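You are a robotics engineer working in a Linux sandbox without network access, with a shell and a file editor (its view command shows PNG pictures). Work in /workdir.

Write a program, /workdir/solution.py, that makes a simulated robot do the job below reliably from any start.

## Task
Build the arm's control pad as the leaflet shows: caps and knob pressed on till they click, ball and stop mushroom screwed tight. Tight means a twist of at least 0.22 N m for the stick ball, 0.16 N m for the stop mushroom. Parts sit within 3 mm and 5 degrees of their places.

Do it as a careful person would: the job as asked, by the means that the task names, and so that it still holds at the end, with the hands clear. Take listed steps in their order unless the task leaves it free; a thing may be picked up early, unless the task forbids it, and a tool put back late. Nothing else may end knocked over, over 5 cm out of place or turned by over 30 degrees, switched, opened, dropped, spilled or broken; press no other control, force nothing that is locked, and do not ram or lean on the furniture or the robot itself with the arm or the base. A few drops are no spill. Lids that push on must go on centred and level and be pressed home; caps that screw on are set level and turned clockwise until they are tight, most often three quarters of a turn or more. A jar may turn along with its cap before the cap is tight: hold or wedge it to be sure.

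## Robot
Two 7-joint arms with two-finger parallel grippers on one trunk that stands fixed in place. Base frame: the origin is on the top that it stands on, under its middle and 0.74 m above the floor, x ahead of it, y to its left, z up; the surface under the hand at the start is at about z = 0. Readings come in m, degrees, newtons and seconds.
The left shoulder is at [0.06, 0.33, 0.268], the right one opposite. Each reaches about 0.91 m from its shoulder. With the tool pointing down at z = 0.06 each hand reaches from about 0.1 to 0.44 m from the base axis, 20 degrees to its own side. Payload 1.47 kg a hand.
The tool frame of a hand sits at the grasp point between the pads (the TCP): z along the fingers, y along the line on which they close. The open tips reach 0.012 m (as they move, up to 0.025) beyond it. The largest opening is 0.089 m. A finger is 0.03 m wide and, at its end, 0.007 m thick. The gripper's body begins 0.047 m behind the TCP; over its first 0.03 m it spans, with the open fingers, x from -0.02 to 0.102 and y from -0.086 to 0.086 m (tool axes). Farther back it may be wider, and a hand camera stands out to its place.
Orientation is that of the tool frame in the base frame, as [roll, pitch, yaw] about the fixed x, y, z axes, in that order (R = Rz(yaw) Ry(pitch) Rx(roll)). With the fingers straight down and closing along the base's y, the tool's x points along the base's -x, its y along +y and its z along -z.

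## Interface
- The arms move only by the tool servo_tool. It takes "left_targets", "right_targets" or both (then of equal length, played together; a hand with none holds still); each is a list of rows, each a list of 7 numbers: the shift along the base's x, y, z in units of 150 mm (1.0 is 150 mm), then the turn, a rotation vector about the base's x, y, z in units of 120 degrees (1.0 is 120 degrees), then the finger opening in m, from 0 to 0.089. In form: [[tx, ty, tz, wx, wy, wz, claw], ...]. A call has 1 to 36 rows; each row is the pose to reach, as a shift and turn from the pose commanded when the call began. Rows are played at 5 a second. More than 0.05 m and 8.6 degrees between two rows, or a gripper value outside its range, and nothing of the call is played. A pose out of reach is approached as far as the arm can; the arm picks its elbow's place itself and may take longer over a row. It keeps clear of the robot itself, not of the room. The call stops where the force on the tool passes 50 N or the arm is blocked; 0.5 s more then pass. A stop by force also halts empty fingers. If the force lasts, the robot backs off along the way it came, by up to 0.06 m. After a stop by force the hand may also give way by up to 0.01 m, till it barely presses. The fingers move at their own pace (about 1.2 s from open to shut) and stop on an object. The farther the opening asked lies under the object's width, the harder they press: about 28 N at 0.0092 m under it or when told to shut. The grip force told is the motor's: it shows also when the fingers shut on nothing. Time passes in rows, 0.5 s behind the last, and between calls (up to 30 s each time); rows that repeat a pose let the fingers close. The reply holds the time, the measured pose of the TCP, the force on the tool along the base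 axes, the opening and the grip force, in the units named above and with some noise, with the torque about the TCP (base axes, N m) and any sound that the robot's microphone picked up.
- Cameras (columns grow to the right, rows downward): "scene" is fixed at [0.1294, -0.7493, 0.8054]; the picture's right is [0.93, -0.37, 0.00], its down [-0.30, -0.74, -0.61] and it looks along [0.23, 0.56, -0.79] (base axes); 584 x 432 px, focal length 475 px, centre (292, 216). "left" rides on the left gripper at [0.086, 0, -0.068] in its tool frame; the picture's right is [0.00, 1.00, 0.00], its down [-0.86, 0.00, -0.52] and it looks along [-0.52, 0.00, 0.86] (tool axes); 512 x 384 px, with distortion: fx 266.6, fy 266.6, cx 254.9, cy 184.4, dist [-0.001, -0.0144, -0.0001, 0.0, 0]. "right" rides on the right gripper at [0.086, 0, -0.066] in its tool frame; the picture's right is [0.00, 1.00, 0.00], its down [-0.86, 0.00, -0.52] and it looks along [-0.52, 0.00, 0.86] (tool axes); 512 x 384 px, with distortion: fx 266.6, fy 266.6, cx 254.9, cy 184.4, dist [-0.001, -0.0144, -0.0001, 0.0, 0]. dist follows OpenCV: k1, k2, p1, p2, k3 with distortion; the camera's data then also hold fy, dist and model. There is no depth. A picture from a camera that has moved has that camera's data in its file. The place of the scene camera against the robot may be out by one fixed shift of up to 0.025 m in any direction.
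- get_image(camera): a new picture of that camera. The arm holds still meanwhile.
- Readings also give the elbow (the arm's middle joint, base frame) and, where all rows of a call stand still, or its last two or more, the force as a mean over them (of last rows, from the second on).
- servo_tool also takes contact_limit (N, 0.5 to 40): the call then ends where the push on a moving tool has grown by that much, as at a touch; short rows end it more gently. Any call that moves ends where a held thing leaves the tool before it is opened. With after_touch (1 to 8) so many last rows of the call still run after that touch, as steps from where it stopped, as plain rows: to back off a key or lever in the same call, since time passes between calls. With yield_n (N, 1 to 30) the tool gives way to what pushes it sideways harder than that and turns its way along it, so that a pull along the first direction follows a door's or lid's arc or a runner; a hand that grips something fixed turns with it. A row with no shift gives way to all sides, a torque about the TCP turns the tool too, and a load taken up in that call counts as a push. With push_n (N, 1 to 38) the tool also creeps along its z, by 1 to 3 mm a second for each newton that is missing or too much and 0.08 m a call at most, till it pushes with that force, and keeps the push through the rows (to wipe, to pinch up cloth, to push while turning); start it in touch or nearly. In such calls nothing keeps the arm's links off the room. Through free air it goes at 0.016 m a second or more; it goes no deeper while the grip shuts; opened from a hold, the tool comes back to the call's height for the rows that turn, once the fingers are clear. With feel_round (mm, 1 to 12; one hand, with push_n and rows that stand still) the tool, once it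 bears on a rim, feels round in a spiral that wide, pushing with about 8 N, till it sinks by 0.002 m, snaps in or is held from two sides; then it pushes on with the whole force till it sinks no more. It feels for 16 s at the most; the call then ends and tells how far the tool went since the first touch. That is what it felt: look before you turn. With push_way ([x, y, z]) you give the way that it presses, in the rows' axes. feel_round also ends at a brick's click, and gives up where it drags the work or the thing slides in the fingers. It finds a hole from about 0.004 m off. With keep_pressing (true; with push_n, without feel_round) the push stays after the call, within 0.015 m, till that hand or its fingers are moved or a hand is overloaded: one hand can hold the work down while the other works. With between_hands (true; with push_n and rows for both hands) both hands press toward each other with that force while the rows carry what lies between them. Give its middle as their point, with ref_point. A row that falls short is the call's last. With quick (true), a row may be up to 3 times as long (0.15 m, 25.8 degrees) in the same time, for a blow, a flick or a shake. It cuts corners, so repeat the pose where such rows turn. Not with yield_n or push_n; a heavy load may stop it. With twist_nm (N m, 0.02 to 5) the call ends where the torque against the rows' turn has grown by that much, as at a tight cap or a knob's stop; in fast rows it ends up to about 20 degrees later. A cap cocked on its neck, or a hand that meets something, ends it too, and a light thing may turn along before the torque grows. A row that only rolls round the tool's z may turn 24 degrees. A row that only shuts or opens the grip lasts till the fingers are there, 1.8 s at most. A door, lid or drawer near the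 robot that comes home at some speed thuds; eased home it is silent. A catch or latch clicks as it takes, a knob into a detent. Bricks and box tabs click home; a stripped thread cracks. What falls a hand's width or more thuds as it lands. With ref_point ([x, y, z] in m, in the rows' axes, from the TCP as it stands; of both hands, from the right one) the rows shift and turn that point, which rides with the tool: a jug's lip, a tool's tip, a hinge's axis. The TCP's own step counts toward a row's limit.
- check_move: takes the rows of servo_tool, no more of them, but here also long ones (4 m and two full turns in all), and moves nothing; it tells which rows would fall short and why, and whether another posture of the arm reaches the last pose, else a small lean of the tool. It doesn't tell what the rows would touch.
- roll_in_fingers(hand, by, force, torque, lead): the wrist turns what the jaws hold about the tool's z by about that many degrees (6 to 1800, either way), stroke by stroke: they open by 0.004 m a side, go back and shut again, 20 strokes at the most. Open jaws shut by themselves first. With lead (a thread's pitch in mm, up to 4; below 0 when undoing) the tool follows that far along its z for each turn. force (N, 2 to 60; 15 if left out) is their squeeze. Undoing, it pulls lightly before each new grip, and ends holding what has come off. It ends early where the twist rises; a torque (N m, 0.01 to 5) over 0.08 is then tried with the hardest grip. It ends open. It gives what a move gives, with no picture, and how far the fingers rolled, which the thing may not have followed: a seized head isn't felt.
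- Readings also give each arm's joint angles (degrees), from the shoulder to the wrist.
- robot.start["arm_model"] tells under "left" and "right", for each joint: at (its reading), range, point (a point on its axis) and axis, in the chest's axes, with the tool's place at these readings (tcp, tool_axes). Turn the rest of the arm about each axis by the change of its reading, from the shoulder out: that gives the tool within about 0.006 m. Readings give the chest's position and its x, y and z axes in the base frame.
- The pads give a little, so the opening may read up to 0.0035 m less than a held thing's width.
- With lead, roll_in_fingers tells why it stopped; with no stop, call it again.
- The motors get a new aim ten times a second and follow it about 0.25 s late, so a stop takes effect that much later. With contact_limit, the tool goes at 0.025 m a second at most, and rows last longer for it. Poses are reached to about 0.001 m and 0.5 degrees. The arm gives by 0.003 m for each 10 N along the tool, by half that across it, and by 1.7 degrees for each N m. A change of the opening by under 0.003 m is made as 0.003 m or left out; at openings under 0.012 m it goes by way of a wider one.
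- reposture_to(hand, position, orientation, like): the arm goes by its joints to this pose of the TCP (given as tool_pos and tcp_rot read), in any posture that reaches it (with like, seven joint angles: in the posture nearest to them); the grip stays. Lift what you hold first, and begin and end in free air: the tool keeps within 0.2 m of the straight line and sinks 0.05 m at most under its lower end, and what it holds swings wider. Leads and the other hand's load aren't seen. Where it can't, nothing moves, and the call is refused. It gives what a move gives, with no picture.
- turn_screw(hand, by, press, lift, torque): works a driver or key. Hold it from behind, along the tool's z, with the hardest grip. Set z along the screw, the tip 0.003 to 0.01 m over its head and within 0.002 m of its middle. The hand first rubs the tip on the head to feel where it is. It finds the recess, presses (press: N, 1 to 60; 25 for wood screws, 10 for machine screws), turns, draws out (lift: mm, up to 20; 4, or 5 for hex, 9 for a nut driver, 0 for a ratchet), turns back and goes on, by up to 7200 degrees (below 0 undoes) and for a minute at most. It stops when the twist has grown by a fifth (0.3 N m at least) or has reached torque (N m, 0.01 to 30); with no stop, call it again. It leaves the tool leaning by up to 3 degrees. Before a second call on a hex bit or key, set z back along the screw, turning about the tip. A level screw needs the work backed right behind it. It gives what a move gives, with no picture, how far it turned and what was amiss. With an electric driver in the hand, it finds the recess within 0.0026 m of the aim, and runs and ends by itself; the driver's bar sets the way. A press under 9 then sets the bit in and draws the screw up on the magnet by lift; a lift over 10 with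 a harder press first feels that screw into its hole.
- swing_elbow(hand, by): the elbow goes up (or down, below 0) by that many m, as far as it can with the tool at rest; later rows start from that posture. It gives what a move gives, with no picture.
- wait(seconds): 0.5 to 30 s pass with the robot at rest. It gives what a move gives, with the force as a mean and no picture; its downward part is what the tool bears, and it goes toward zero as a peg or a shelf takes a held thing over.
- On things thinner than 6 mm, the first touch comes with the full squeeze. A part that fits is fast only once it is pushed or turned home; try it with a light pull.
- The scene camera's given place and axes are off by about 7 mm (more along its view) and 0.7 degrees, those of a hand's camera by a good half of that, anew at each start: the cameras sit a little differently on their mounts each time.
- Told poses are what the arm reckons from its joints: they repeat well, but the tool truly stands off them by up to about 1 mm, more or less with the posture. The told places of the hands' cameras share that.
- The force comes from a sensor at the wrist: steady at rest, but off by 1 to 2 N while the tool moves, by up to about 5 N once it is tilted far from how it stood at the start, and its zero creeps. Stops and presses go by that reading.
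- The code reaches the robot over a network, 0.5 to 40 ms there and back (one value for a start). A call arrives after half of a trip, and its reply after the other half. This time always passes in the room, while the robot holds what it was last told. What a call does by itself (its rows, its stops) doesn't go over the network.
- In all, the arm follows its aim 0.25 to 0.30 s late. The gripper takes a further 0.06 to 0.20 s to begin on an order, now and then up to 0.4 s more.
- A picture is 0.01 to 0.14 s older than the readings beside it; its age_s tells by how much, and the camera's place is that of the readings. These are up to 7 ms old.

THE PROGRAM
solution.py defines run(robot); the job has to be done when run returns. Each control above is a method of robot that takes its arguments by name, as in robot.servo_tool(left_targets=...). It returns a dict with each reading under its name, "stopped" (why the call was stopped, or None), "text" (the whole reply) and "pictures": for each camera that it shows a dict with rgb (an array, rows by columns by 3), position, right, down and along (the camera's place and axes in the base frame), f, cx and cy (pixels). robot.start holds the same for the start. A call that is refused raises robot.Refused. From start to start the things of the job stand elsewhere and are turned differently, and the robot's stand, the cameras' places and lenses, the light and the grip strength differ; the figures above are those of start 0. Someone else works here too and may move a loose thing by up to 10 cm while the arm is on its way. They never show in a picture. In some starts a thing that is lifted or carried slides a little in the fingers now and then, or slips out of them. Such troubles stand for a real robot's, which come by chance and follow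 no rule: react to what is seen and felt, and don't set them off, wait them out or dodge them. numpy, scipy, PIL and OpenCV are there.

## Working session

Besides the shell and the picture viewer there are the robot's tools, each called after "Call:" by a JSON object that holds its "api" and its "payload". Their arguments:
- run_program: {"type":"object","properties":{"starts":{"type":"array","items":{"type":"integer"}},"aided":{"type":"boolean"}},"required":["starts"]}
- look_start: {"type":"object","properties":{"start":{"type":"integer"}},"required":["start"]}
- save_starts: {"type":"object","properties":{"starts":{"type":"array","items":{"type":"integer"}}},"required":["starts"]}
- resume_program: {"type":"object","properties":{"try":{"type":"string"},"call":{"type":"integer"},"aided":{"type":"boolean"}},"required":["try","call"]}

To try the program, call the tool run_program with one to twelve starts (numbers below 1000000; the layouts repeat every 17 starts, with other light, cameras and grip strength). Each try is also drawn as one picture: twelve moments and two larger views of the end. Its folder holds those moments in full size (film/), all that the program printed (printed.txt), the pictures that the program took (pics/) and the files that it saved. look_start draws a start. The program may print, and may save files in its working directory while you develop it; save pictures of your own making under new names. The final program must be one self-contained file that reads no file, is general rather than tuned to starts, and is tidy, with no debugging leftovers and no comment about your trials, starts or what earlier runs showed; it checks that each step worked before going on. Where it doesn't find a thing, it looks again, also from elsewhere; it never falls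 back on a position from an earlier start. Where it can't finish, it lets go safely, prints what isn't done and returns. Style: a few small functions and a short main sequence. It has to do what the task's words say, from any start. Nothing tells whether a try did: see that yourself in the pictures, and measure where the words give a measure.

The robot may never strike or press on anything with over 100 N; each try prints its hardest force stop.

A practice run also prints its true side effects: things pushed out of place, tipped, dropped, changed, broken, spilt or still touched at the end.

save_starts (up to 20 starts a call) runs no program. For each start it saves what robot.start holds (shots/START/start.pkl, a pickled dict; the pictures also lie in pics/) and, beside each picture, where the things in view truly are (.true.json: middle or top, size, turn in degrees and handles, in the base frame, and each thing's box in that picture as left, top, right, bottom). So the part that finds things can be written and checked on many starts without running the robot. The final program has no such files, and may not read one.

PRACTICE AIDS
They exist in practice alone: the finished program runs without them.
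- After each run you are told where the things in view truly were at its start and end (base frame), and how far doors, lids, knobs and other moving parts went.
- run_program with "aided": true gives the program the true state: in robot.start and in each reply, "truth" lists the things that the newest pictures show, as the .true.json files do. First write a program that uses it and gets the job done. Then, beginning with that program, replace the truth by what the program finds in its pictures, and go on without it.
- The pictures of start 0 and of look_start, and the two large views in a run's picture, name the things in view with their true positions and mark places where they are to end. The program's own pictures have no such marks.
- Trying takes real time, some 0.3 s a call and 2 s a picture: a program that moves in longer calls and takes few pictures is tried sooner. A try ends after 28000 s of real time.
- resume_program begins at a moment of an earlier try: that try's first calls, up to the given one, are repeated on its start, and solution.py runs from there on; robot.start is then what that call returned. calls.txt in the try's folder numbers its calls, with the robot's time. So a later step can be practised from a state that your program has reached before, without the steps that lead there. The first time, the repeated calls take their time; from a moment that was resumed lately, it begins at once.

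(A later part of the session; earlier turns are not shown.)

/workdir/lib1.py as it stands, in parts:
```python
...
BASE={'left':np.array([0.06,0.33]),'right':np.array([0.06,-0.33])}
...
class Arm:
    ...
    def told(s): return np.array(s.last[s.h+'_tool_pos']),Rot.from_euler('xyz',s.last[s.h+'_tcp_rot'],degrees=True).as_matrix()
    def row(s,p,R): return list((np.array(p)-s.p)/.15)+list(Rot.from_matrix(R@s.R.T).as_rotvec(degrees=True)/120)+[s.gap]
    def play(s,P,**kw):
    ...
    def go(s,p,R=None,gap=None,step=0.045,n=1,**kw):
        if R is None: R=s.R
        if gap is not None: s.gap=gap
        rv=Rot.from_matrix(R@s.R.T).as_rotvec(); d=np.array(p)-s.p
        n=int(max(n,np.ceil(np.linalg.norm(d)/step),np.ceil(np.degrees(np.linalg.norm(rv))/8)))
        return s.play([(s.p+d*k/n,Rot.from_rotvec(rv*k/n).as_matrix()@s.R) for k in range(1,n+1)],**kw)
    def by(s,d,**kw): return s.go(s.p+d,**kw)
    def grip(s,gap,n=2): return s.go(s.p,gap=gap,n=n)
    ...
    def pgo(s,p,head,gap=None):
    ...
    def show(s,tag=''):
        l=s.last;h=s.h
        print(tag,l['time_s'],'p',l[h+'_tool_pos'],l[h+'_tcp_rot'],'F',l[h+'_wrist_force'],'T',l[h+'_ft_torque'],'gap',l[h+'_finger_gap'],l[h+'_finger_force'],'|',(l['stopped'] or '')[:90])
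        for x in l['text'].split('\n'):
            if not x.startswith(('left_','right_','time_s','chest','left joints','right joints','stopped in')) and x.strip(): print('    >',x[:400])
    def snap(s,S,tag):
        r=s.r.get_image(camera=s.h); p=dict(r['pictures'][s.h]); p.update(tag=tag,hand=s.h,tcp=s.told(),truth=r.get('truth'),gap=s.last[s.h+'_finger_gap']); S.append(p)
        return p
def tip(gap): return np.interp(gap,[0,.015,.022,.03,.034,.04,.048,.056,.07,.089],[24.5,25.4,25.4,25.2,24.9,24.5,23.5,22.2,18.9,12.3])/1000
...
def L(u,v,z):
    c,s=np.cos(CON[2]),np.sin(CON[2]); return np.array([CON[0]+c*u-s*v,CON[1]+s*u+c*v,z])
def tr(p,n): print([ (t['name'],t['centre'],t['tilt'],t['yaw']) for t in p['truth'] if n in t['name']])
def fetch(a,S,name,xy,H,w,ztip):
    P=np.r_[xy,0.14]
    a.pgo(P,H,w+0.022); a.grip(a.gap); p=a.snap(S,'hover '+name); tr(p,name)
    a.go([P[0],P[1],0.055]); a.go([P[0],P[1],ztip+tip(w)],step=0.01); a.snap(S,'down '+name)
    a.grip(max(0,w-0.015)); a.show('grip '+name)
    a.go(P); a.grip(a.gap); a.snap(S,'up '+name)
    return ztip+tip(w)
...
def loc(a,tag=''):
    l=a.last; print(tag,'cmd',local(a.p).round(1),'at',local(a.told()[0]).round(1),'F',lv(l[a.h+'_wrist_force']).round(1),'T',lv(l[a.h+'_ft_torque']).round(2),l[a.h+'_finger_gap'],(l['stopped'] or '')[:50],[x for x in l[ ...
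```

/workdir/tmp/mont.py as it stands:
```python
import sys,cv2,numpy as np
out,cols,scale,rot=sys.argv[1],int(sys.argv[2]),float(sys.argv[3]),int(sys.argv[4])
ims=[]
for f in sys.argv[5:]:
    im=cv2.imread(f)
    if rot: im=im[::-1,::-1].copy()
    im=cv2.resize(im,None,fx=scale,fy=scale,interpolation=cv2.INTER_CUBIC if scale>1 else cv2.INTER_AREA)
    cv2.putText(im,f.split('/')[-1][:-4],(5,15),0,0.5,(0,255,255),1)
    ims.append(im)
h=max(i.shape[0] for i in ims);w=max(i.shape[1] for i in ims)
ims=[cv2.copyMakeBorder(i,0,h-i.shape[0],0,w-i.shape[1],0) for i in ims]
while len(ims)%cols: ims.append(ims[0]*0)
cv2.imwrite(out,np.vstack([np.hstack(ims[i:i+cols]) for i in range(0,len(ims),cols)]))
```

```bash
cd /workdir && cat > tmp/ik.py <<'EOF'
import pickle, numpy as np
from scipy.spatial.transform import Rotation as Rot
from scipy.optimize import least_squares
np.set_printoptions(suppress=True,precision=1,linewidth=170)
def down(head=0,tilt=0):
    return Rot.from_euler('z',head,degrees=True).as_matrix()@Rot.from_euler('y',-tilt,degrees=True).as_matrix()@np.diag([-1.,1,-1])
def fk(m,q):
    R=np.eye(3);t=np.zeros(3);pts=[]
    for a,p,ax,qi in zip(m['at'],m['point'],m['axis'],q):
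        p=np.array(p); pts.append(R@p+t)
        r=Rot.from_rotvec(np.array(ax)/np.linalg.norm(ax)*np.radians(qi-a)).as_matrix()
        t=t+R@(p-r@p); R=R@r
    o=np.array([0,0,.268])
    return R@m['tcp']+t+o,R@np.array(m['tool_axes']).T,np.array(pts)+o
if __name__=='__main__':
  m=pickle.load(open('shots/1/start.pkl','rb'))['arm_model']['left']
  lo,hi=np.array(m['range']).T; rng=np.random.default_rng(0)
  for r,lean,z in [(0.10,0,0.03),(0.10,0,0.15),(0.2,0,0.15),(0.3,0,0.15),(0.3,0,0.03),(0.085,10,0.03)]:
    P=np.array([0.06+r,0.33,z]); T=down(180,lean); out=[]
    for k in range(25):
        def f(q):
            p,R,_=fk(m,q); return np.r_[(p-P)*1000,Rot.from_matrix(R@T.T).as_rotvec(degrees=True)*5,q[2]*0.002]
        s=least_squares(f,rng.uniform(lo,hi)*.9,bounds=(lo,hi),max_nfev=60)
        if np.abs(s.fun[:6]).max()<0.5 and not any(abs(s.x-o).max()<25 for o in out):
            out.append(s.x); p,R,pts=fk(m,s.x); print(r,lean,z,s.x,'elbow',(pts[3]-[.06,.33,0])*1000,'wrist',(pts[4]-[.06,.33,0])*1000)
EOF
python3 tmp/ik.py
```

```text
0.1 0 0.03 [ -71.5  -31.    45.   178.8 -136.3  -31.8  110.1] elbow [  -2.7 -124.7  538.3] wrist [126.1  71.3 276.8]
0.1 0 0.03 [  41.7  -18.9  -27.3  174.4  158.6  -24.  -144.7] elbow [-21.9  51.7 560.3] wrist [162.  -44.  276.8]
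0.1 0 0.03 [-99.2  38.8 128.5 181.  127.5 -38.2 -98. ] elbow [ 15.1 162.8 516.7] wrist [110.5 -75.3 276.8]
0.1 0 0.03 [ -39.   -18.4   25.7  174.2 -160.2  -23.8  147.3] elbow [-22.6 -47.5 561. ] wrist [163.9  41.  276.8]
0.1 0 0.03 [ 120.6   24.4 -142.2  176.5 -146.4  -27.2  125.2] elbow [-14.7 -88.  552. ] wrist [143.8  62.  276.8]
0.1 0 0.15 [ -18.3 -104.6   14.9  181.    14.8  103.7  -18.6] elbow [-277.1 -105.9  243. ] wrist [ 27.9 -24.2 396.8]
0.1 0 0.15 [  18.4 -104.6  -14.9  181.   -14.8  103.7   18.6] elbow [-276.9  106.3  243. ] wrist [ 28.   24.3 396.8]
0.1 0 0.15 [ -40.8  -46.4   20.2  166.  -163.2  -59.7  144.8] elbow [-123.  -130.   505.9] wrist [162.1  43.8 396.8]
0.1 0 0.15 [ 135.6  113.7 -150.1  178.6   30.2  114.9  -43.7] elbow [-186.3 -219.3  191.8] wrist [ 45.  -52.5 396.8]
0.1 0 0.15 [-104.9   62.1  147.   169.3  149.4  -71.2 -111. ] elbow [-33.6 237.6 444.1] wrist [127.2 -71.  396.8]
0.1 0 0.15 [-75.5  84.7 142.5 173.6 142.7 -89.8 -79.4] elbow [103.  270.8 336.3] wrist [ 85.9 -74.7 396.8]
0.1 0 0.15 [-126.5  118.   147.2  177.5  -33.6  120.1   52. ] elbow [-143.2  241.6  169.3] wrist [ 53.2  59.8 396.8]
0.1 0 0.15 [  43.9 -113.5  -29.7  178.7  -30.   114.6   43.2] elbow [-188.6  217.8  193.2] wrist [ 44.6  52.  396.8]
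0.1 0 0.15 [  82.6   78.8 -142.8  172.5 -143.5  -84.8   87.1] elbow [  67.5 -272.9  366. ] wrist [ 96.2  75.9 396.8]
0.2 0 0.15 [ 15.1 -59.4 -16.  171.9 -14.9  67.2  12.7] elbow [-214.9   73.   460.6] wrist [125.8  16.7 396.8]
0.2 0 0.15 [-129.9   23.2  141.4  148.7  161.7  -51.3 -154.4] elbow [-24.7  80.5 553.5] wrist [268.5 -32.9 396.8]
0.2 0 0.15 [-77.2  74.9 120.8 157.2 123.9 -87.2 -96.6] elbow [105.1 259.  370.4] wrist [208.7 -75.5 396.8]
0.2 0 0.15 [ 48.2 -77.  -45.  168.7 -43.7  85.1  40.2] elbow [-157.2  231.2  370.2] wrist [141.9  49.  396.8]
0.2 0 0.15 [ -61.6  -28.    45.8  149.5 -155.2  -53.5  145.4] elbow [ -17.  -110.4  543.9] wrist [262.5  43.1 396.8]
0.2 0 0.15 [  82.8 -116.   -52.4  163.5  -60.6  125.2   66.8] elbow [  6.4 280.4 168.4] wrist [170.1  69.8 396.8]
0.2 0 0.15 [-13.4 -59.1  14.3 172.   13.3  66.8 -11.3] elbow [-216.   -64.9  462.3] wrist [125.4 -14.9 396.8]
0.2 0 0.15 [ 127.4   81.2 -132.4  168.    46.9   89.3  -43.8] elbow [-141.7 -249.3  347.8] wrist [145.1 -52.6 396.8]
0.2 0 0.15 [  94.5   48.1 -123.5  153.1 -137.1  -65.9  119. ] elbow [  27.9 -201.8  485. ] wrist [236.8  66.4 396.8]
0.2 0 0.15 [-120.7   88.2  129.2  167.   -51.2   96.4   49.2] elbow [-114.2  271.7  310.1] wrist [150.3  57.5 396.8]
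0.3 0 0.15 [ 40.2 -35.7 -39.9 155.7 -26.8  56.3  21.7] elbow [-84.  115.1 529.4] wrist [229.4  28.  396.8]
0.3 0 0.15 [ 67.1 -59.2 -61.1 152.5 -51.2  74.8  42.3] elbow [-50.6 237.7 439.8] wrist [243.8  51.2 396.8]
0.3 0 0.15 [ 114.5   57.  -119.8  152.8   49.6   72.9  -41. ] elbow [ -54.5 -229.7  449.4] wrist [242.6 -49.9 396.8]
0.3 0 0.15 [-37.5 -34.6  37.4 155.9  24.7  55.5 -20. ] elbow [ -85.3 -105.6  532.9] wrist [228.5 -26.  396.8]
0.3 0 0.15 [  73.6   48.9 -102.2  134.1 -128.4  -70.   122. ] elbow [ 109.4 -190.3  469.1] wrist [340.3  64.4 396.8]
0.3 0 0.15 [-111.3   61.5  118.2  152.2  -52.8   76.8   43.7] elbow [-46.4 245.7 429.5] wrist [245.1  52.5 396.8]
0.3 0 0.15 [ -92.2 -104.7   61.1  148.5   72.5  117.5  -61.2] elbow [  57.1 -287.9  218.2] wrist [263.3 -66.6 396.8]
0.3 0 0.15 [ 102.   -22.7  -87.5  129.9  151.8  -54.7 -148. ] elbow [ 74.5  97.6 539.2] wrist [364.4 -40.3 396.8]
0.3 0 0.15 [ 108.7  -58.   -75.5  135.4  122.5  -76.8 -115.6] elbow [125.6 212.5 434.4] wrist [332.8 -68.6 396.8]
0.3 0 0.03 [-35.7  -7.1  38.4 163.4  11.5  22.6  -8.1] elbow [ 22.7 -23.8 563.9] wrist [224.7 -10.7 276.8]
0.3 0 0.03 [  0.   -5.7   0.  163.6   0.   22.2   0. ] elbow [ 22.9   0.  564.8] wrist [224.   -0.  276.8]
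0.3 0 0.03 [-122.   -38.3  105.9  139.4 -122.7  -45.1  120.2] elbow [ 145.  -136.9  489. ] wrist [338.2  65.7 276.8]
0.3 0 0.03 [-101.2   83.9   91.6  155.9  -86.    85.1   54.6] elbow [ -4.9 295.8 300.7] wrist [256.   61.9 276.8]
0.3 0 0.03 [  80.2 -116.   -86.7  156.1  -98.2  115.    53.7] elbow [  6.5 269.8 142.3] wrist [255.   61.2 276.8]
0.3 0 0.03 [ -79.7 -106.2   87.2  155.9   94.3  105.9  -54.6] elbow [   1.  -286.9  188.8] wrist [255.9 -62.  276.8]
0.3 0 0.03 [  30.    19.9  -36.9  133.8 -157.4  -32.   155.3] elbow [136.3 -42.3 529.3] wrist [369.   31.6 276.8]
0.085 10 0.03 [  79.7   74.2  -99.1  179.7 -109.5  -72.8   82.9] elbow [ 101.  -265.9  355.7] wrist [118.7  75.4 274.7]
0.085 10 0.03 [ 114.5   10.7 -122.6  168.5 -164.3  -28.2  156. ] elbow [ 29.2 -42.5 561.2] wrist [196.2  30.9 261. ]
0.085 10 0.03 [ -76.5  -16.2   64.   169.6 -155.4  -29.9  142.6] elbow [ 31.9 -68.9 555.8] wrist [187.3  46.  262.6]
0.085 10 0.03 [ -91.6   30.6  111.2  173.   137.5  -37.1 -116.7] elbow [ 45.2 134.  530. ] wrist [161.4 -67.9 267.2]
0.085 10 0.03 [  65.5  -10.7  -57.3  168.5  164.3  -28.2 -156.1] elbow [ 29.2  42.4 561.2] wrist [196.2 -30.9 261. ]
0.085 10 0.03 [ -32.2   -5.7   29.6  167.8 -175.   -27.2  172.4] elbow [ 27.8 -13.1 564.1] wrist [202.  10. 260.]
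```

```bash
cd /workdir && cat > e.py <<'EOF'
def rpy(R): return list(Rot.from_matrix(R).as_euler('xyz',degrees=True))
def run(robot):
    a=Arm(robot,'left'); b=Arm(robot,'right'); S=[]
    b.by([0,0,0.15]); b.pgo([0.185,-0.113,0.5],0)
    az=-60.; e=np.array([np.cos(np.radians(az)),np.sin(np.radians(az))])
    at=lambda r,z:np.r_[BASE['left']+r*e,z]
    a.pgo(at(0.3,0.25),az+180,0.056); a.show('normal'); print(a.last['left_joint angles'])
    def scan():
        for lean in (0,5,10,15,20,25):
            for r in (0.16,0.14,0.12,0.11,0.10,0.09,0.08):
                t=robot.check_move(left_targets=[a.row(at(r+0.04,0.12),down(az+180,lean)),a.row(at(r,0.03),down(az+180,lean))])['text']
                if 'every row' not in t: print(lean,r,t[:420].replace('\n',' ')); break
    scan()
    try:
        a.last=robot.reposture_to(hand='left',position=list(at(0.22,0.2)),orientation=rpy(down(az+180)),like=[-az-61.6,-28,46,149,-155,-53,145])
        a.p,a.R=a.told(); a.show('flipped'); print(a.last['left_joint angles'],a.last['left_elbow'])
        scan()
    except robot.Refused as x: print(x)
EOF
cat lib1.py e.py > solution.py
```

```text
(no output)
```

Call:
{"api": "run_program", "payload": {"starts": [1], "aided": true}}

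```text
start 1: the program ran to its end; ended at 18 s after 57 calls; force stops 0; side effects: none; picture: runs/021_start1/film.png
truly, at the start (base frame, m): pad console middle [0.354, 0.194, 0.04], turned -134.0 degrees; button ring middle [0.065, 0.078, 0.006], turned -56.0 degrees; button ring middle [0.226, 0.271, 0.006], turned 91.0 degrees; button ring middle [0.452, 0.372, 0.006], turned -90.0 degrees; button ring middle [0.328, -0.042, 0.006], turned -128.0 degrees; button ring middle [0.302, 0.469, 0.006], turned 120.0 degrees; dust disc middle [0.613, 0.378, 0.006], turned 26.0 degrees; stick sleeve middle [0.21, 0.063, 0.011], turned -121.0 degrees; stop collar middle [0.093, -0.087, 0.006], turned -41.0 degrees; button cap middle [0.553, 0.289, 0.01], turned -25.0 degrees; button cap middle [0.17, -0.165, 0.01], turned -75.0 degrees; button cap middle [0.466, 0.112, 0.01], turned -177.0 degrees; button cap middle [0.084, 0.162, 0.01], turned -148.0 degrees; button cap middle [0.176, 0.362, 0.01], turned -98.0 degrees; stop mushroom middle [0.11, 0.01, 0.014], turned -62.0 degrees; speed knob middle [0.524, 0.354, 0.01], turned -45.0 degrees
truly, at the end (base frame, m): pad console middle [0.354, 0.194, 0.04], turned -134.0 degrees; button ring middle [0.065, 0.078, 0.006], turned -56.0 degrees; button ring middle [0.226, 0.271, 0.006], turned 91.0 degrees; button ring middle [0.452, 0.372, 0.006], turned -90.0 degrees; button ring middle [0.328, -0.042, 0.006], turned -128.0 degrees; button ring middle [0.302, 0.469, 0.006], turned 120.0 degrees; dust disc middle [0.613, 0.378, 0.006], turned 26.0 degrees; stick sleeve middle [0.21, 0.063, 0.011], turned -121.0 degrees; stop collar middle [0.093, -0.087, 0.006], turned -41.0 degrees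; button cap middle [0.553, 0.289, 0.01], turned -25.0 degrees; button cap middle [0.17, -0.165, 0.01], turned -75.0 degrees; button cap middle [0.466, 0.112, 0.01], turned -177.0 degrees; button cap middle [0.084, 0.162, 0.01], turned -148.0 degrees; button cap middle [0.176, 0.362, 0.01], turned -98.0 degrees; stick ball middle [0.036, 0.237, 0.016], turned 15.0 degrees; stop mushroom middle [0.11, 0.01, 0.014], turned -62.0 degrees
T [0.02, -0.01, -0.01] gap 0.0559 0.1 | 
[36.3, -37.4, 19.4, 144.2, 12.4, 71.8, -12.1]
0 0.16 left hand would fall short: row 2 (row 2: joint 4 at its end (1 is at the shoulder); short by 0.023 m and 0.0 degrees; another posture of the arm reaches the last pose)
5 0.14 left hand would fall short: row 2 (row 2: joint 4 at its end (1 is at the shoulder); short by 0.02 m and 0.0 degrees; another posture of the arm reaches the last pose)
10 0.12 left hand would fall short: row 2 (row 2: the arm would meet the robot's body; short by 0.015 m and 0.0 degrees; another posture of the arm reaches the last pose)
15 0.1 left hand would fall short: row 2 (row 2: joint 4 at its end (1 is at the shoulder); short by 0.008 m and 0.0 degrees; another posture of the arm reaches the last pose)
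20 0.08 left hand would fall short: row 2 (row 2: the arm would meet the robot's body; short by 0.051 m and 0.0 degrees; no clear posture reaches the last pose from here)
25 0.08 left hand would fall short: row 2 (row 2: the arm would meet the robot's body; short by 0.043 m and 0.0 degrees; no clear posture reaches the last pose from here)
flipped 16.9 p [0.17, 0.1393, 0.2004] [179.9, -0.2, -59.8] F [-0.2, 0.0, -0.2] T [0.0, -0.05, 0.0] gap 0.0559 0.1 | 
[-6.2, -30.8, 46.9, 141.1, -155.1, -63.2, 144.7] [-0.054, 0.2788, 0.538]
0 0.11 left hand would fall short: row 2 (row 2: the arm would meet the robot's body; short by 0.025 m and 0.0 degrees; no clear posture reaches the last pose from here; it does with the tool turned by [4.0, 14.0, 0.0] degrees about the base axes)
5 0.11 left hand would fall short: row 2 (row 2: the arm would meet the robot's body; short by 0.012 m and 0.0 degrees; no clear posture reaches the last pose from here; it does with the tool turned by [7.0, -13.0, -1.0] degrees about the base axes)
10 0.12 left hand would fall short: row 2 (row 2: the arm would meet the robot's body; short by 0.025 m and 0.0 degrees; another posture of the arm reaches the last pose)
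15 0.1 left hand would fall short: row 2 (row 2: the arm would meet the robot's body; short by 0.032 m and 0.0 degrees; another posture of the arm reaches the last pose)
20 0.1 left hand would fall short: row 2 (row 2: the arm would meet the robot's body; short by 0.088 m and 0.0 degrees; another posture of the arm reaches the last pose)
25 0.09 left hand would fall short: row 1, 2 (row 1: the arm would meet the robot's body; short by 0.015 m and 3.0 degrees; another posture of the arm reaches the last pose)
```

```bash
cd /workdir && cat runs/021_start1/printed.txt
```

```text
normal 11.7 p [0.2095, 0.0696, 0.2504] [180.0, -0.2, -60.3] F [0.0, -0.2, 0.0] T [0.02, -0.01, -0.01] gap 0.0559 0.1 | 
[36.3, -37.4, 19.4, 144.2, 12.4, 71.8, -12.1]
0 0.16 left hand would fall short: row 2 (row 2: joint 4 at its end (1 is at the shoulder); short by 0.023 m and 0.0 degrees; another posture of the arm reaches the last pose)
5 0.14 left hand would fall short: row 2 (row 2: joint 4 at its end (1 is at the shoulder); short by 0.02 m and 0.0 degrees; another posture of the arm reaches the last pose)
10 0.12 left hand would fall short: row 2 (row 2: the arm would meet the robot's body; short by 0.015 m and 0.0 degrees; another posture of the arm reaches the last pose)
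15 0.1 left hand would fall short: row 2 (row 2: joint 4 at its end (1 is at the shoulder); short by 0.008 m and 0.0 degrees; another posture of the arm reaches the last pose)
20 0.08 left hand would fall short: row 2 (row 2: the arm would meet the robot's body; short by 0.051 m and 0.0 degrees; no clear posture reaches the last pose from here)
25 0.08 left hand would fall short: row 2 (row 2: the arm would meet the robot's body; short by 0.043 m and 0.0 degrees; no clear posture reaches the last pose from here)
flipped 16.9 p [0.17, 0.1393, 0.2004] [179.9, -0.2, -59.8] F [-0.2, 0.0, -0.2] T [0.0, -0.05, 0.0] gap 0.0559 0.1 | 
[-6.2, -30.8, 46.9, 141.1, -155.1, -63.2, 144.7] [-0.054, 0.2788, 0.538]
0 0.11 left hand would fall short: row 2 (row 2: the arm would meet the robot's body; short by 0.025 m and 0.0 degrees; no clear posture reaches the last pose from here; it does with the tool turned by [4.0, 14.0, 0.0] degrees about the base axes)
5 0.11 left hand would fall short: row 2 (row 2: the arm would meet the robot's body; short by 0.012 m and 0.0 degrees; no clear posture reaches the last pose from here; it does with the tool turned by [7.0, -13.0, -1.0] degrees about the base axes)
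10 0.12 left hand would fall short: row 2 (row 2: the arm would meet the robot's body; short by 0.025 m and 0.0 degrees; another posture of the arm reaches the last pose)
15 0.1 left hand would fall short: row 2 (row 2: the arm would meet the robot's body; short by 0.032 m and 0.0 degrees; another posture of the arm reaches the last pose)
20 0.1 left hand would fall short: row 2 (row 2: the arm would meet the robot's body; short by 0.088 m and 0.0 degrees; another posture of the arm reaches the last pose)
25 0.09 left hand would fall short: row 1, 2 (row 1: the arm would meet the robot's body; short by 0.015 m and 3.0 degrees; another posture of the arm reaches the last pose)
```

```bash
cd /workdir && cat > e.py <<'EOF'
def run(robot):
    a=Arm(robot,'left'); S=[]
    a.go(a.p+up*0.07,down(-134.2-60))
    B=np.array([0.036,0.237]); d=B-BASE['left']; az=np.degrees(np.arctan2(d[1],d[0])); e=d/np.linalg.norm(d)
    a.pgo(np.r_[BASE['left']+0.22*e,0.2],az+180,0.055); a.snap(S,'a')
    R=down(az+180,20); C=np.r_[B,0.0145]; G=C-R[:,2]*(tip(0.035)-0.008)
    a.go(G-R[:,2]*0.1,R); a.grip(a.gap); a.show('hover'); p=a.snap(S,'a'); tr(p,'ball')
    a.go(G-R[:,2]*0.03); a.go(G,step=0.01); a.grip(a.gap); a.show('down'); a.snap(S,'a')
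    a.grip(0.02); a.show('grip'); a.snap(S,'a')
    a.go(G+up*0.01,step=0.005); a.go(G-R[:,2]*0.1); a.go(np.r_[BASE['left']+0.22*e,0.16]); p=a.snap(S,'a'); tr(p,'ball')
    Q=np.array([0.30,0.36]); R2=down(187,20); G2=np.r_[Q,0.0145]-R2[:,2]*(tip(0.035)-0.008)
    a.go([0.22,0.18,0.16],down(135,20)); a.go(G2+up*0.1,R2); a.go(G2+up*0.005); a.go(G2-up*0.003,step=0.001,contact_limit=1.5); a.show('set'); print(G2)
    a.grip(0.055); a.go(G2+up*0.1); p=a.snap(S,'a'); tr(p,'ball')
    xy=[t['centre'][:2] for t in p['truth'] if 'ball' in t['name']][0]
    a.go(a.p,down(187))
    h=fetch(a,S,'ball',xy,-134.2,0.035,0.007)
    T=L(-0.085,-0.0233,0)+[-0.0005,0.0003,0]
    a.pgo(T+up*0.15,-134.2); a.go(T+up*(h+0.083)); a.grip(a.gap); a.snap(S,'over')
    for z in (0.081,0.080,0.079,0.078,0.077,0.076,0.075,0.074,0.073):
        a.go(T+up*(h+z),step=0.001); a.grip(a.gap,3); loc(a,z)
        if a.last['left_wrist_force'][2]>4: break
    p=a.snap(S,'ball'); tr(p,'ball')
    a.grip(a.gap)
    pickle.dump(S,open('S.pkl','wb'))
EOF
cat lib1.py e.py > solution.py
```

```text
(no output)
```

Call:
{"api": "resume_program", "payload": {"try": "runs/019_start1", "call": 227, "aided": true}}

```text
start 1: the program ran to its end; ended at 375 s after 58 calls; force stops 0; side effects: pad ball is still touched; picture: runs/022_start1/film.png
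truly, at the start (base frame, m): pad console middle [0.354, 0.194, 0.04], turned -134.0 degrees; button ring middle [0.065, 0.078, 0.006], turned -56.0 degrees; button ring middle [0.226, 0.271, 0.006], turned 91.0 degrees; button ring middle [0.452, 0.372, 0.006], turned -90.0 degrees; button ring middle [0.328, -0.042, 0.006], turned -128.0 degrees; button ring middle [0.302, 0.469, 0.006], turned 120.0 degrees; dust disc middle [0.613, 0.378, 0.006], turned 26.0 degrees; stick sleeve middle [0.21, 0.063, 0.011], turned -121.0 degrees; stop collar middle [0.093, -0.087, 0.006], turned -41.0 degrees; button cap middle [0.553, 0.289, 0.01], turned -25.0 degrees; button cap middle [0.17, -0.165, 0.01], turned -75.0 degrees; button cap middle [0.466, 0.112, 0.01], turned -177.0 degrees; button cap middle [0.084, 0.162, 0.01], turned -148.0 degrees; button cap middle [0.176, 0.362, 0.01], turned -98.0 degrees; stop mushroom middle [0.11, 0.01, 0.014], turned -62.0 degrees; speed knob middle [0.524, 0.354, 0.01], turned -45.0 degrees
truly, at the end (base frame, m): pad console middle [0.353, 0.195, 0.04], turned -134.0 degrees; button ring middle [0.065, 0.078, 0.006], turned -56.0 degrees; button ring middle [0.226, 0.271, 0.006], turned 91.0 degrees; button ring middle [0.452, 0.372, 0.006], turned -90.0 degrees; button ring middle [0.328, -0.042, 0.006], turned -128.0 degrees; button ring middle [0.328, 0.219, 0.042], turned 119.0 degrees; dust disc middle [0.397, 0.271, 0.042], turned 23.0 degrees; stick sleeve middle [0.397, 0.271, 0.059], turned -135.0 degrees; stop collar middle [0.302, 0.089, 0.042], turned 30.0 degrees; button cap middle [0.328, 0.22, 0.055], turned -26.0 degrees; button cap middle [0.17, -0.165, 0.01], turned -75.0 degrees; button cap middle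 [0.466, 0.112, 0.01], turned -177.0 degrees; button cap middle [0.084, 0.162, 0.01], turned -148.0 degrees; button cap middle [0.176, 0.362, 0.01], turned -98.0 degrees; stick ball middle [0.397, 0.271, 0.088], turned 125.0 degrees; stop mushroom middle [0.302, 0.089, 0.063], turned -19.0 degrees
hover 320.5 p [0.0263, 0.198, 0.1252] [179.8, 19.9, -104.5] F [0.3, -0.2, 0.3] T [0.01, 0.05, 0.02] gap 0.054 0.0 | 
[('stick ball', [0.036, 0.237, 0.016], 0, 15.0)]
down 324.6 p [0.0345, 0.2313, 0.0308] [179.8, 19.9, -104.5] F [0.3, -0.1, 0.4] T [-0.01, 0.04, 0.0] gap 0.054 0.1 | 
grip 326.2 p [0.0344, 0.2312, 0.031] [179.8, 19.9, -104.5] F [0.4, 0.0, 1.0] T [-0.03, 0.06, 0.01] gap 0.0343 28.4 | 
[('stick ball', [0.015, 0.154, 0.132], 0, 15.0)]
set 338.3 p [0.3047, 0.3598, 0.0313] [180.0, 20.0, 6.8] F [0.6, -0.4, 0.9] T [0.04, 0.03, -0.02] gap 0.0343 27.4 | stopped in row 7 (left hand): the force on the tool changed by as much as was asked; the c
[0.3057 0.3607 0.0303]
[('stick ball', [0.298, 0.359, 0.016], 0, 126.0)]
[('stick ball', [0.298, 0.359, 0.016], 0, 126.0)]
grip ball 349.1 p [0.2988, 0.3599, 0.0322] [-179.9, -0.2, 45.9] F [0.1, -0.2, 0.8] T [0.03, 0.04, 0.0] gap 0.0341 28.1 | 
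0.081 cmd [-84.9 -23.9 112.8] at [-86.5 -23.8 112.4] F [0.1 0.3 0.3] T [-0.04  0.01 -0.01] 0.0341  []
0.08 cmd [-84.9 -23.9 111.8] at [-86.4 -24.1 111.4] F [0.1 0.1 0.4] T [-0.01  0.01  0.  ] 0.0341  []
0.079 cmd [-84.9 -23.9 110.8] at [-86.4 -24.1 111.4] F [0.2 0.2 0.3] T [-0.03  0.03  0.  ] 0.0341  []
0.078 cmd [-84.9 -23.9 109.8] at [-86.2 -23.8 110.4] F [0.2 0.2 0.2] T [-0.03  0.03  0.  ] 0.0341  []
0.077 cmd [-84.9 -23.9 108.8] at [-86.3 -24.  109.2] F [-0.1  0.1  0.4] T [-0.03 -0.01  0.  ] 0.0341  []
0.076 cmd [-84.9 -23.9 107.8] at [-86.2 -24.  108.2] F [-0.1  0.2  0.1] T [-0.04 -0.02  0.  ] 0.0341  []
0.075 cmd [-84.9 -23.9 106.8] at [-86.1 -24.1 107.2] F [0.1 0.4 0.3] T [-0.06  0.    0.  ] 0.0341  []
0.074 cmd [-84.9 -23.9 105.8] at [-86.3 -24.  106.1] F [-0.5  0.9  0.3] T [-0.03  0.03  0.  ] 0.0341  []
0.073 cmd [-84.9 -23.9 104.8] at [-86.5 -24.1 104.1] F [-1.1 -0.4 -1.2] T [-0.06  0.02  0.03] 0.0341  []
[('stick ball', [0.397, 0.271, 0.088], 0, 125.0)]
```

```bash
cd /workdir && cut -c1-170 runs/022_start1/printed.txt;  tail -1 runs/022_start1/calls.txt;python3 tmp/mont.py tmp/a.png 4 0.7 0 runs/022_start1/pics/*_left.png
```

```text
hover 320.5 p [0.0263, 0.198, 0.1252] [179.8, 19.9, -104.5] F [0.3, -0.2, 0.3] T [0.01, 0.05, 0.02] gap 0.054 0.0 | 
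[('stick ball', [0.036, 0.237, 0.016], 0, 15.0)]
down 324.6 p [0.0345, 0.2313, 0.0308] [179.8, 19.9, -104.5] F [0.3, -0.1, 0.4] T [-0.01, 0.04, 0.0] gap 0.054 0.1 | 
grip 326.2 p [0.0344, 0.2312, 0.031] [179.8, 19.9, -104.5] F [0.4, 0.0, 1.0] T [-0.03, 0.06, 0.01] gap 0.0343 28.4 | 
[('stick ball', [0.015, 0.154, 0.132], 0, 15.0)]
set 338.3 p [0.3047, 0.3598, 0.0313] [180.0, 20.0, 6.8] F [0.6, -0.4, 0.9] T [0.04, 0.03, -0.02] gap 0.0343 27.4 | stopped in row 7 (left hand): the force on the tool cha
[0.3057 0.3607 0.0303]
[('stick ball', [0.298, 0.359, 0.016], 0, 126.0)]
[('stick ball', [0.298, 0.359, 0.016], 0, 126.0)]
grip ball 349.1 p [0.2988, 0.3599, 0.0322] [-179.9, -0.2, 45.9] F [0.1, -0.2, 0.8] T [0.03, 0.04, 0.0] gap 0.0341 28.1 | 
0.081 cmd [-84.9 -23.9 112.8] at [-86.5 -23.8 112.4] F [0.1 0.3 0.3] T [-0.04  0.01 -0.01] 0.0341  []
0.08 cmd [-84.9 -23.9 111.8] at [-86.4 -24.1 111.4] F [0.1 0.1 0.4] T [-0.01  0.01  0.  ] 0.0341  []
0.079 cmd [-84.9 -23.9 110.8] at [-86.4 -24.1 111.4] F [0.2 0.2 0.3] T [-0.03  0.03  0.  ] 0.0341  []
0.078 cmd [-84.9 -23.9 109.8] at [-86.2 -23.8 110.4] F [0.2 0.2 0.2] T [-0.03  0.03  0.  ] 0.0341  []
0.077 cmd [-84.9 -23.9 108.8] at [-86.3 -24.  109.2] F [-0.1  0.1  0.4] T [-0.03 -0.01  0.  ] 0.0341  []
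0.076 cmd [-84.9 -23.9 107.8] at [-86.2 -24.  108.2] F [-0.1  0.2  0.1] T [-0.04 -0.02  0.  ] 0.0341  []
0.075 cmd [-84.9 -23.9 106.8] at [-86.1 -24.1 107.2] F [0.1 0.4 0.3] T [-0.06  0.    0.  ] 0.0341  []
0.074 cmd [-84.9 -23.9 105.8] at [-86.3 -24.  106.1] F [-0.5  0.9  0.3] T [-0.03  0.03  0.  ] 0.0341  []
0.073 cmd [-84.9 -23.9 104.8] at [-86.5 -24.1 104.1] F [-1.1 -0.4 -1.2] T [-0.06  0.02  0.03] 0.0341  []
[('stick ball', [0.397, 0.271, 0.088], 0, 125.0)]
285 374.8 s servo_tool
```

View /workdir/tmp/a.png

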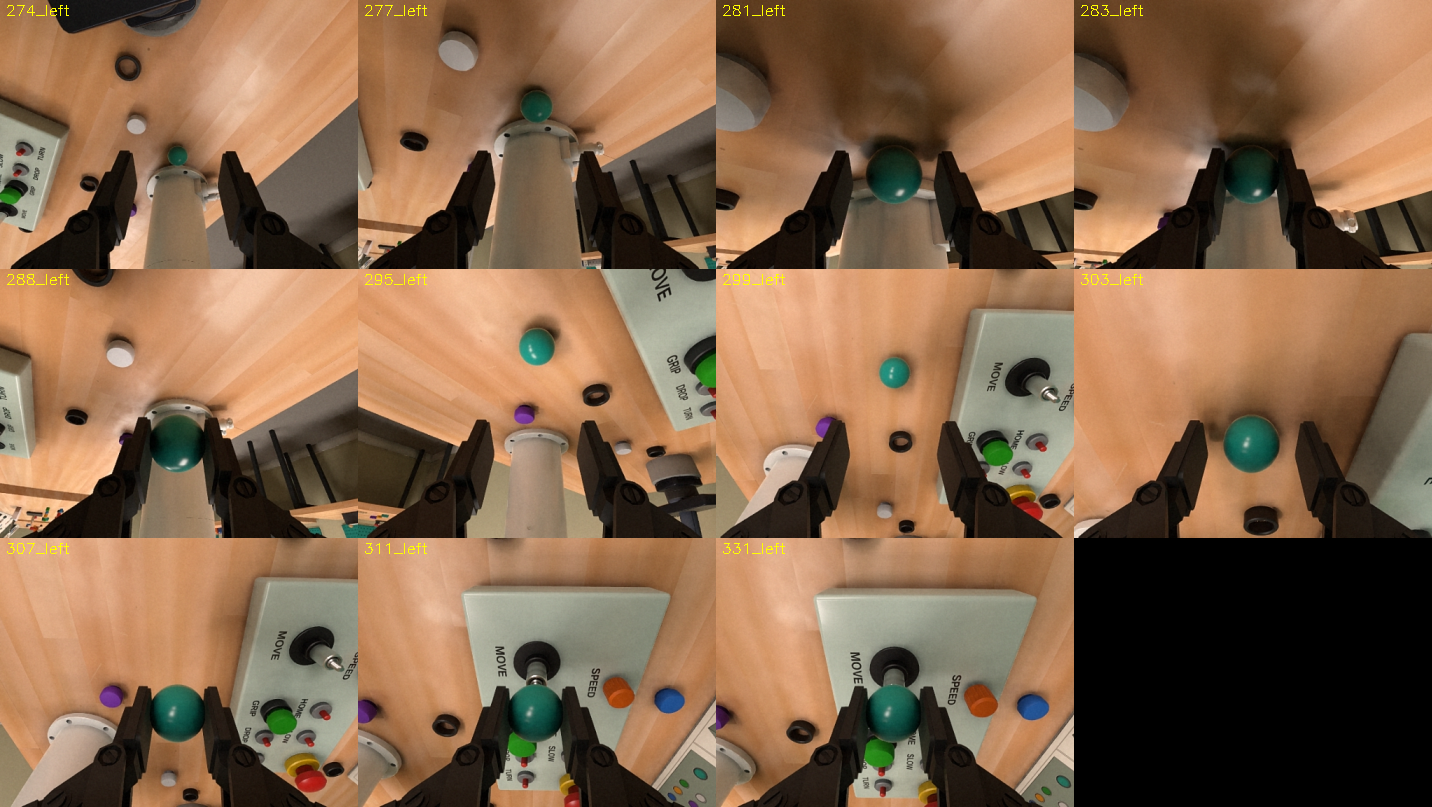

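```bash
cd /workdir && cat > e.py <<'EOF'
def run(robot):
    a=Arm(robot,'left'); S=[]; a.gap=0.02
    for k in range(4):
        a.go(a.p-up*0.001,n=3); loc(a,'push')
        if a.last['left_wrist_force'][2]>3: break
    a.R=down(-134.2)
    def turn(d,dz=0):
        R=Rot.from_euler('z',-d,degrees=True).as_matrix()@a.R
        a.go(a.p-up*dz,R); a.R=R; a.grip(a.gap,3); print(d,a.last['left_tcp_rot'][2],end=' '); loc(a)
    for k in range(3): turn(40,0.0001)
    p=a.snap(S,'ball'); tr(p,'ball')
    for k in range(4):
        a.last=robot.roll_in_fingers(hand='left',by=360,force=15,torque=0.3,lead=1.0); a.show('roll')
        p=a.snap(S,'ball'); tr(p,'ball'); tr(p,'console')
        if a.last['stopped']: break
    a.p,a.R=a.told()
    a.go(a.p,down(-134.2)); a.grip(0.02,3); loc(a,'grip')
    for k in range(16): turn(3)
    p=a.snap(S,'ball'); tr(p,'ball'); tr(p,'console')
    for k in range(16): turn(-3)
    p=a.snap(S,'ball'); tr(p,'ball'); tr(p,'console')
EOF
cat lib1.py e.py > solution.py
```

```text
(no output)
```

Call:
{"api": "resume_program", "payload": {"try": "runs/022_start1", "call": 285, "aided": true}}

```text
start 1: the program ran to its end; ended at 539 s after 84 calls; force stops 0; side effects: pad ball is still touched; picture: runs/023_start1/film.png
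truly, at the start (base frame, m): pad console middle [0.354, 0.194, 0.04], turned -134.0 degrees; button ring middle [0.065, 0.078, 0.006], turned -56.0 degrees; button ring middle [0.226, 0.271, 0.006], turned 91.0 degrees; button ring middle [0.452, 0.372, 0.006], turned -90.0 degrees; button ring middle [0.328, -0.042, 0.006], turned -128.0 degrees; button ring middle [0.302, 0.469, 0.006], turned 120.0 degrees; dust disc middle [0.613, 0.378, 0.006], turned 26.0 degrees; stick sleeve middle [0.21, 0.063, 0.011], turned -121.0 degrees; stop collar middle [0.093, -0.087, 0.006], turned -41.0 degrees; button cap middle [0.553, 0.289, 0.01], turned -25.0 degrees; button cap middle [0.17, -0.165, 0.01], turned -75.0 degrees; button cap middle [0.466, 0.112, 0.01], turned -177.0 degrees; button cap middle [0.084, 0.162, 0.01], turned -148.0 degrees; button cap middle [0.176, 0.362, 0.01], turned -98.0 degrees; stop mushroom middle [0.11, 0.01, 0.014], turned -62.0 degrees; speed knob middle [0.524, 0.354, 0.01], turned -45.0 degrees
truly, at the end (base frame, m): pad console middle [0.353, 0.194, 0.04], turned -134.0 degrees; button ring middle [0.065, 0.078, 0.006], turned -56.0 degrees; button ring middle [0.226, 0.271, 0.006], turned 91.0 degrees; button ring middle [0.452, 0.372, 0.006], turned -90.0 degrees; button ring middle [0.328, -0.042, 0.006], turned -128.0 degrees; button ring middle [0.328, 0.219, 0.042], turned 119.0 degrees; dust disc middle [0.397, 0.271, 0.042], turned 23.0 degrees; stick sleeve middle [0.397, 0.271, 0.059], turned -136.0 degrees; stop collar middle [0.301, 0.089, 0.042], turned 30.0 degrees; button cap middle [0.327, 0.22, 0.055], turned -27.0 degrees; button cap middle [0.17, -0.165, 0.01], turned -75.0 degrees; button cap middle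 [0.466, 0.112, 0.01], turned -177.0 degrees; button cap middle [0.084, 0.162, 0.01], turned -148.0 degrees; button cap middle [0.176, 0.362, 0.01], turned -98.0 degrees; stick ball middle [0.397, 0.271, 0.086], turned -149.0 degrees; stop mushroom middle [0.301, 0.089, 0.063], turned -22.0 degrees
3.6  2.8] T [-0.01 -0.02  0.  ] 0.0336  []
3 10.0  cmd [-85.9 -23.6 103.8] at [-86.4 -23.3 104.4] F [-2.3  4.9  0.3] T [-0.01 -0.04  0.  ] 0.0336  []
3 7.0  cmd [-85.9 -23.6 103.8] at [-86.4 -23.3 104.4] F [-1.7  5.   0.4] T [ 0.03 -0.03  0.02] 0.0336  []
3 4.4  cmd [-85.9 -23.6 103.8] at [-86.2 -23.1 104.4] F [-1.4  5.2  0.4] T [ 0.01 -0.01  0.03] 0.0336  []
3 1.0  cmd [-85.9 -23.6 103.8] at [-86.2 -23.1 104.4] F [-1.6  5.1  0.2] T [ 0.01 -0.04  0.02] 0.0336  []
3 -2.0  cmd [-85.9 -23.6 103.8] at [-86.1 -23.1 104.4] F [-1.9  4.4  0.4] T [0.21 0.04 0.03] 0.0336  []
[('stick ball', [0.397, 0.271, 0.085], 0, 163.0)]
[('pad console', [0.353, 0.194, 0.04], 0, -134.0)]
-3 0.9  cmd [-85.9 -23.6 103.8] at [-86.2 -23.1 104.4] F [-1.8  4.8  0.3] T [ 0.03 -0.03 -0.02] 0.0336  []
-3 3.7  cmd [-85.9 -23.6 103.8] at [-86.2 -23.1 104.4] F [-1.8  4.7  0.5] T [ 0.03 -0.01 -0.01] 0.0336  []
-3 6.8  cmd [-85.9 -23.6 103.8] at [-86.2 -23.3 104.4] F [-2.   4.3  0.3] T [ 0.03  0.01 -0.03] 0.0336  []
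-3 10.1  cmd [-85.9 -23.6 103.8] at [-86.2 -23.3 104.4] F [-1.6  4.7  0.4] T [ 0.03  0.01 -0.02] 0.0336  []
-3 12.9  cmd [-85.9 -23.6 103.8] at [-86.2 -23.3 104.4] F [-1.6  4.6  0.3] T [ 0.02 -0.02 -0.03] 0.0336  []
-3 15.6  cmd [-85.9 -23.6 103.8] at [-86.4 -23.3 104.4] F [-0.7  1.   0.9] T [-0.03 -0.04  0.03] 0.0336  []
-3 18.6  cmd [-85.9 -23.6 103.8] at [-86.3 -23.4 104.4] F [ 0.1 -1.1  3.4] T [-0.02  0.02 -0.03] 0.0336  []
-3 21.5  cmd [-85.9 -23.6 103.8] at [-86.4 -23.5 104.4] F [ 0.4 -0.9  3.3] T [ 0.01 -0.01 -0.04] 0.0336  []
-3 25.0  cmd [-85.9 -23.6 103.8] at [-86.4 -23.5 104.5] F [ 0.6 -0.8  3.4] T [ 0.01 -0.   -0.03] 0.0336  []
-3 27.4  cmd [-85.9 -23.6 103.8] at [-86.4 -23.5 104.5] F [ 0.1 -1.   3.6] T [-0.01 -0.04 -0.03] 0.0336  []
-3 30.6  cmd [-85.9 -23.6 103.8] at [-86.4 -23.6 104.5] F [ 0.1 -1.2  3.4] T [ 0.01 -0.03 -0.03] 0.0336  []
-3 33.6  cmd [-85.9 -23.6 103.8] at [-86.4 -23.6 104.5] F [ 0.7 -0.9  3.5] T [ 0.01 -0.02 -0.02] 0.0336  []
-3 36.6  cmd [-85.9 -23.6 103.8] at [-86.7 -23.8 104.4] F [ 0.6 -0.5  3.6] T [-0.02 -0.05 -0.04] 0.0336  []
-3 39.4  cmd [-85.9 -23.6 103.8] at [-86.6 -23.8 104.4] F [ 0.1 -1.   3.5] T [-0.01 -0.06 -0.03] 0.0336  []
-3 42.6  cmd [-85.9 -23.6 103.8] at [-86.7 -23.9 104.4] F [-2.1 -2.3  3.4] T [-0.   -0.01 -0.03] 0.0336  []
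-3 45.6  cmd [-85.9 -23.6 103.8] at [-86.6 -24.  104.4] F [-1.6 -1.8  3.4] T [-0.01 -0.04 -0.03] 0.0336  []
[('stick ball', [0.397, 0.271, 0.086], 0, -149.0)]
[('pad console', [0.353, 0.194, 0.04], 0, -134.0)]
```

```bash
cd /workdir && sed 's/cmd \[[^]]*\]//' runs/023_start1/printed.txt | cut -c1-170 | head -42
```

```text
push  at [-84.9 -23.9 106.8] F [-2.7 -1.   0.4] T [-0.08  0.06  0.03] 0.0341  []
push  at [-84.9 -23.9 106.8] F [-2.5 -2.2  3.2] T [-0.08  0.    0.03] 0.0341  []
40 6.0   at [-85.  -24.1 106.7] F [-3.2 -3.   2.8] T [-0.03 -0.03  0.03] 0.0341  []
40 -34.0   at [-85.6 -24.2 106.5] F [-2.9 -2.2  3.1] T [-0.11  0.16  0.02] 0.0341  []
40 -74.1   at [-85.7 -24.1 106.4] F [-4.8 -2.4  2.6] T [-0.14  0.    0.02] 0.0341  []
[('stick ball', [0.397, 0.271, 0.088], 0, 5.0)]
roll 413.8 p [0.3969, 0.2711, 0.1062] [179.0, -0.4, -74.0] F [0.2, -0.4, 0.3] T [0.06, 0.03, -0.01] gap 0.0504 0.1 | 
    > fingers rolled: 360.0
    > strokes: 4
[('stick ball', [0.397, 0.271, 0.087], 0, 4.0)]
[('pad console', [0.353, 0.194, 0.04], 0, -134.0)]
roll 443.5 p [0.3975, 0.271, 0.1045] [178.1, -0.5, -74.1] F [0.2, -0.3, 0.4] T [0.04, 0.02, 0.0] gap 0.0504 0.0 | 
    > fingers rolled: 360.0
    > strokes: 4
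[('stick ball', [0.397, 0.271, 0.086], 0, 2.0)]
[('pad console', [0.353, 0.194, 0.04], 0, -134.0)]
roll 471.6 p [0.3972, 0.2709, 0.1038] [178.9, -1.5, -98.9] F [0.1, -0.2, 0.2] T [0.02, 0.01, 0.0] gap 0.0504 0.1 | the twist at the wrist rose to the torque asked for
    > fingers rolled: 260.0
    > strokes: 4
    > stopped: the twist at the wrist rose to the torque asked for
[('stick ball', [0.397, 0.271, 0.085], 0, 96.0)]
[('pad console', [0.353, 0.194, 0.04], 0, -134.0)]
grip  at [-86.6 -24.  104.5] F [-2.6 -0.7  3.7] T [0.19 0.06 0.  ] 0.0336  []
3 43.1   at [-86.5 -23.9 104.5] F [-2.6 -0.7  3.8] T [ 0.18  0.07 -0.02] 0.0336  []
3 40.1   at [-86.5 -23.9 104.5] F [-2.3  0.2  3.8] T [0.01 0.01 0.03] 0.0336  []
3 37.5   at [-86.6 -23.8 104.5] F [-0.   1.6  4. ] T [-0.03 -0.01  0.01] 0.0336  []
3 34.2   at [-86.5 -23.8 104.5] F [-0.1  1.6  3.9] T [-0.01 -0.03  0.02] 0.0336  []
3 31.0   at [-86.5 -23.8 104.5] F [-0.5  1.3  4.1] T [-0.03 -0.01  0.03] 0.0336  []
3 28.4   at [-86.5 -23.6 104.5] F [-0.6  1.2  4. ] T [-0.02  0.01  0.02] 0.0336  []
3 25.4   at [-86.5 -23.6 104.5] F [-0.4  1.4  3.9] T [-0.02  0.01  0.02] 0.0336  []
3 22.5   at [-86.5 -23.6 104.5] F [-0.1  1.7  4.1] T [-0.03  0.01  0.02] 0.0336  []
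3 19.2   at [-86.5 -23.5 104.5] F [0.  1.6 3.9] T [0.02 0.01 0.03] 0.0336  []
3 16.0   at [-86.5 -23.4 104.4] F [-0.3  1.6  3.8] T [-0.02 -0.01  0.04] 0.0336  []
3 13.2   at [-86.5 -23.4 104.4] F [-1.6  3.6  2.8] T [-0.01 -0.02  0.  ] 0.0336  []
3 10.0   at [-86.4 -23.3 104.4] F [-2.3  4.9  0.3] T [-0.01 -0.04  0.  ] 0.0336  []
3 7.0   at [-86.4 -23.3 104.4] F [-1.7  5.   0.4] T [ 0.03 -0.03  0.02] 0.0336  []
3 4.4   at [-86.2 -23.1 104.4] F [-1.4  5.2  0.4] T [ 0.01 -0.01  0.03] 0.0336  []
3 1.0   at [-86.2 -23.1 104.4] F [-1.6  5.1  0.2] T [ 0.01 -0.04  0.02] 0.0336  []
3 -2.0   at [-86.1 -23.1 104.4] F [-1.9  4.4  0.4] T [0.21 0.04 0.03] 0.0336  []
[('stick ball', [0.397, 0.271, 0.085], 0, 163.0)]
[('pad console', [0.353, 0.194, 0.04], 0, -134.0)]
-3 0.9   at [-86.2 -23.1 104.4] F [-1.8  4.8  0.3] T [ 0.03 -0.03 -0.02] 0.0336  []
```

```bash
cd /workdir && grep -n roll runs/023_start1/calls.txt; cat > e.py <<'EOF'
def run(robot):
    a=Arm(robot,'left'); S=[]
    def turn(d,dz=0):
        R=Rot.from_euler('z',-d,degrees=True).as_matrix()@a.R
        a.go(a.p-up*dz,R); a.R=R; a.grip(a.gap,3); print(d,a.last['left_tcp_rot'][2],a.last['left_ft_torque'][2],a.last['left_finger_gap'],[x for x in a.last['text'].split('\n') if 'heard' in x],end='; ')
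    a.go(a.p+up*0.001,down(-134.2-60)); a.grip(0.02,3); loc(a,'grip')
    for k in range(16): turn(3)
    p=a.snap(S,'ball'); tr(p,'ball'); tr(p,'console')
    for k in range(16): turn(-3)
    p=a.snap(S,'ball'); tr(p,'ball'); tr(p,'console')
    R=Rot.from_euler('z',-80,degrees=True).as_matrix()@a.R
    a.play([(a.p,Rot.from_euler('z',-4*k,degrees=True).as_matrix()@a.R) for k in range(1,19)],twist_nm=0.35); a.show('twist')
    p=a.snap(S,'ball'); tr(p,'ball'); tr(p,'console')
EOF
cat lib1.py e.py > solution.py
```

```text
223:223 254.8 s roll_in_fingers
225:225 284.6 s roll_in_fingers
227:227 311.8 s roll_in_fingers
295:295 413.8 s roll_in_fingers
297:297 443.5 s roll_in_fingers
299:299 471.6 s roll_in_fingers
```

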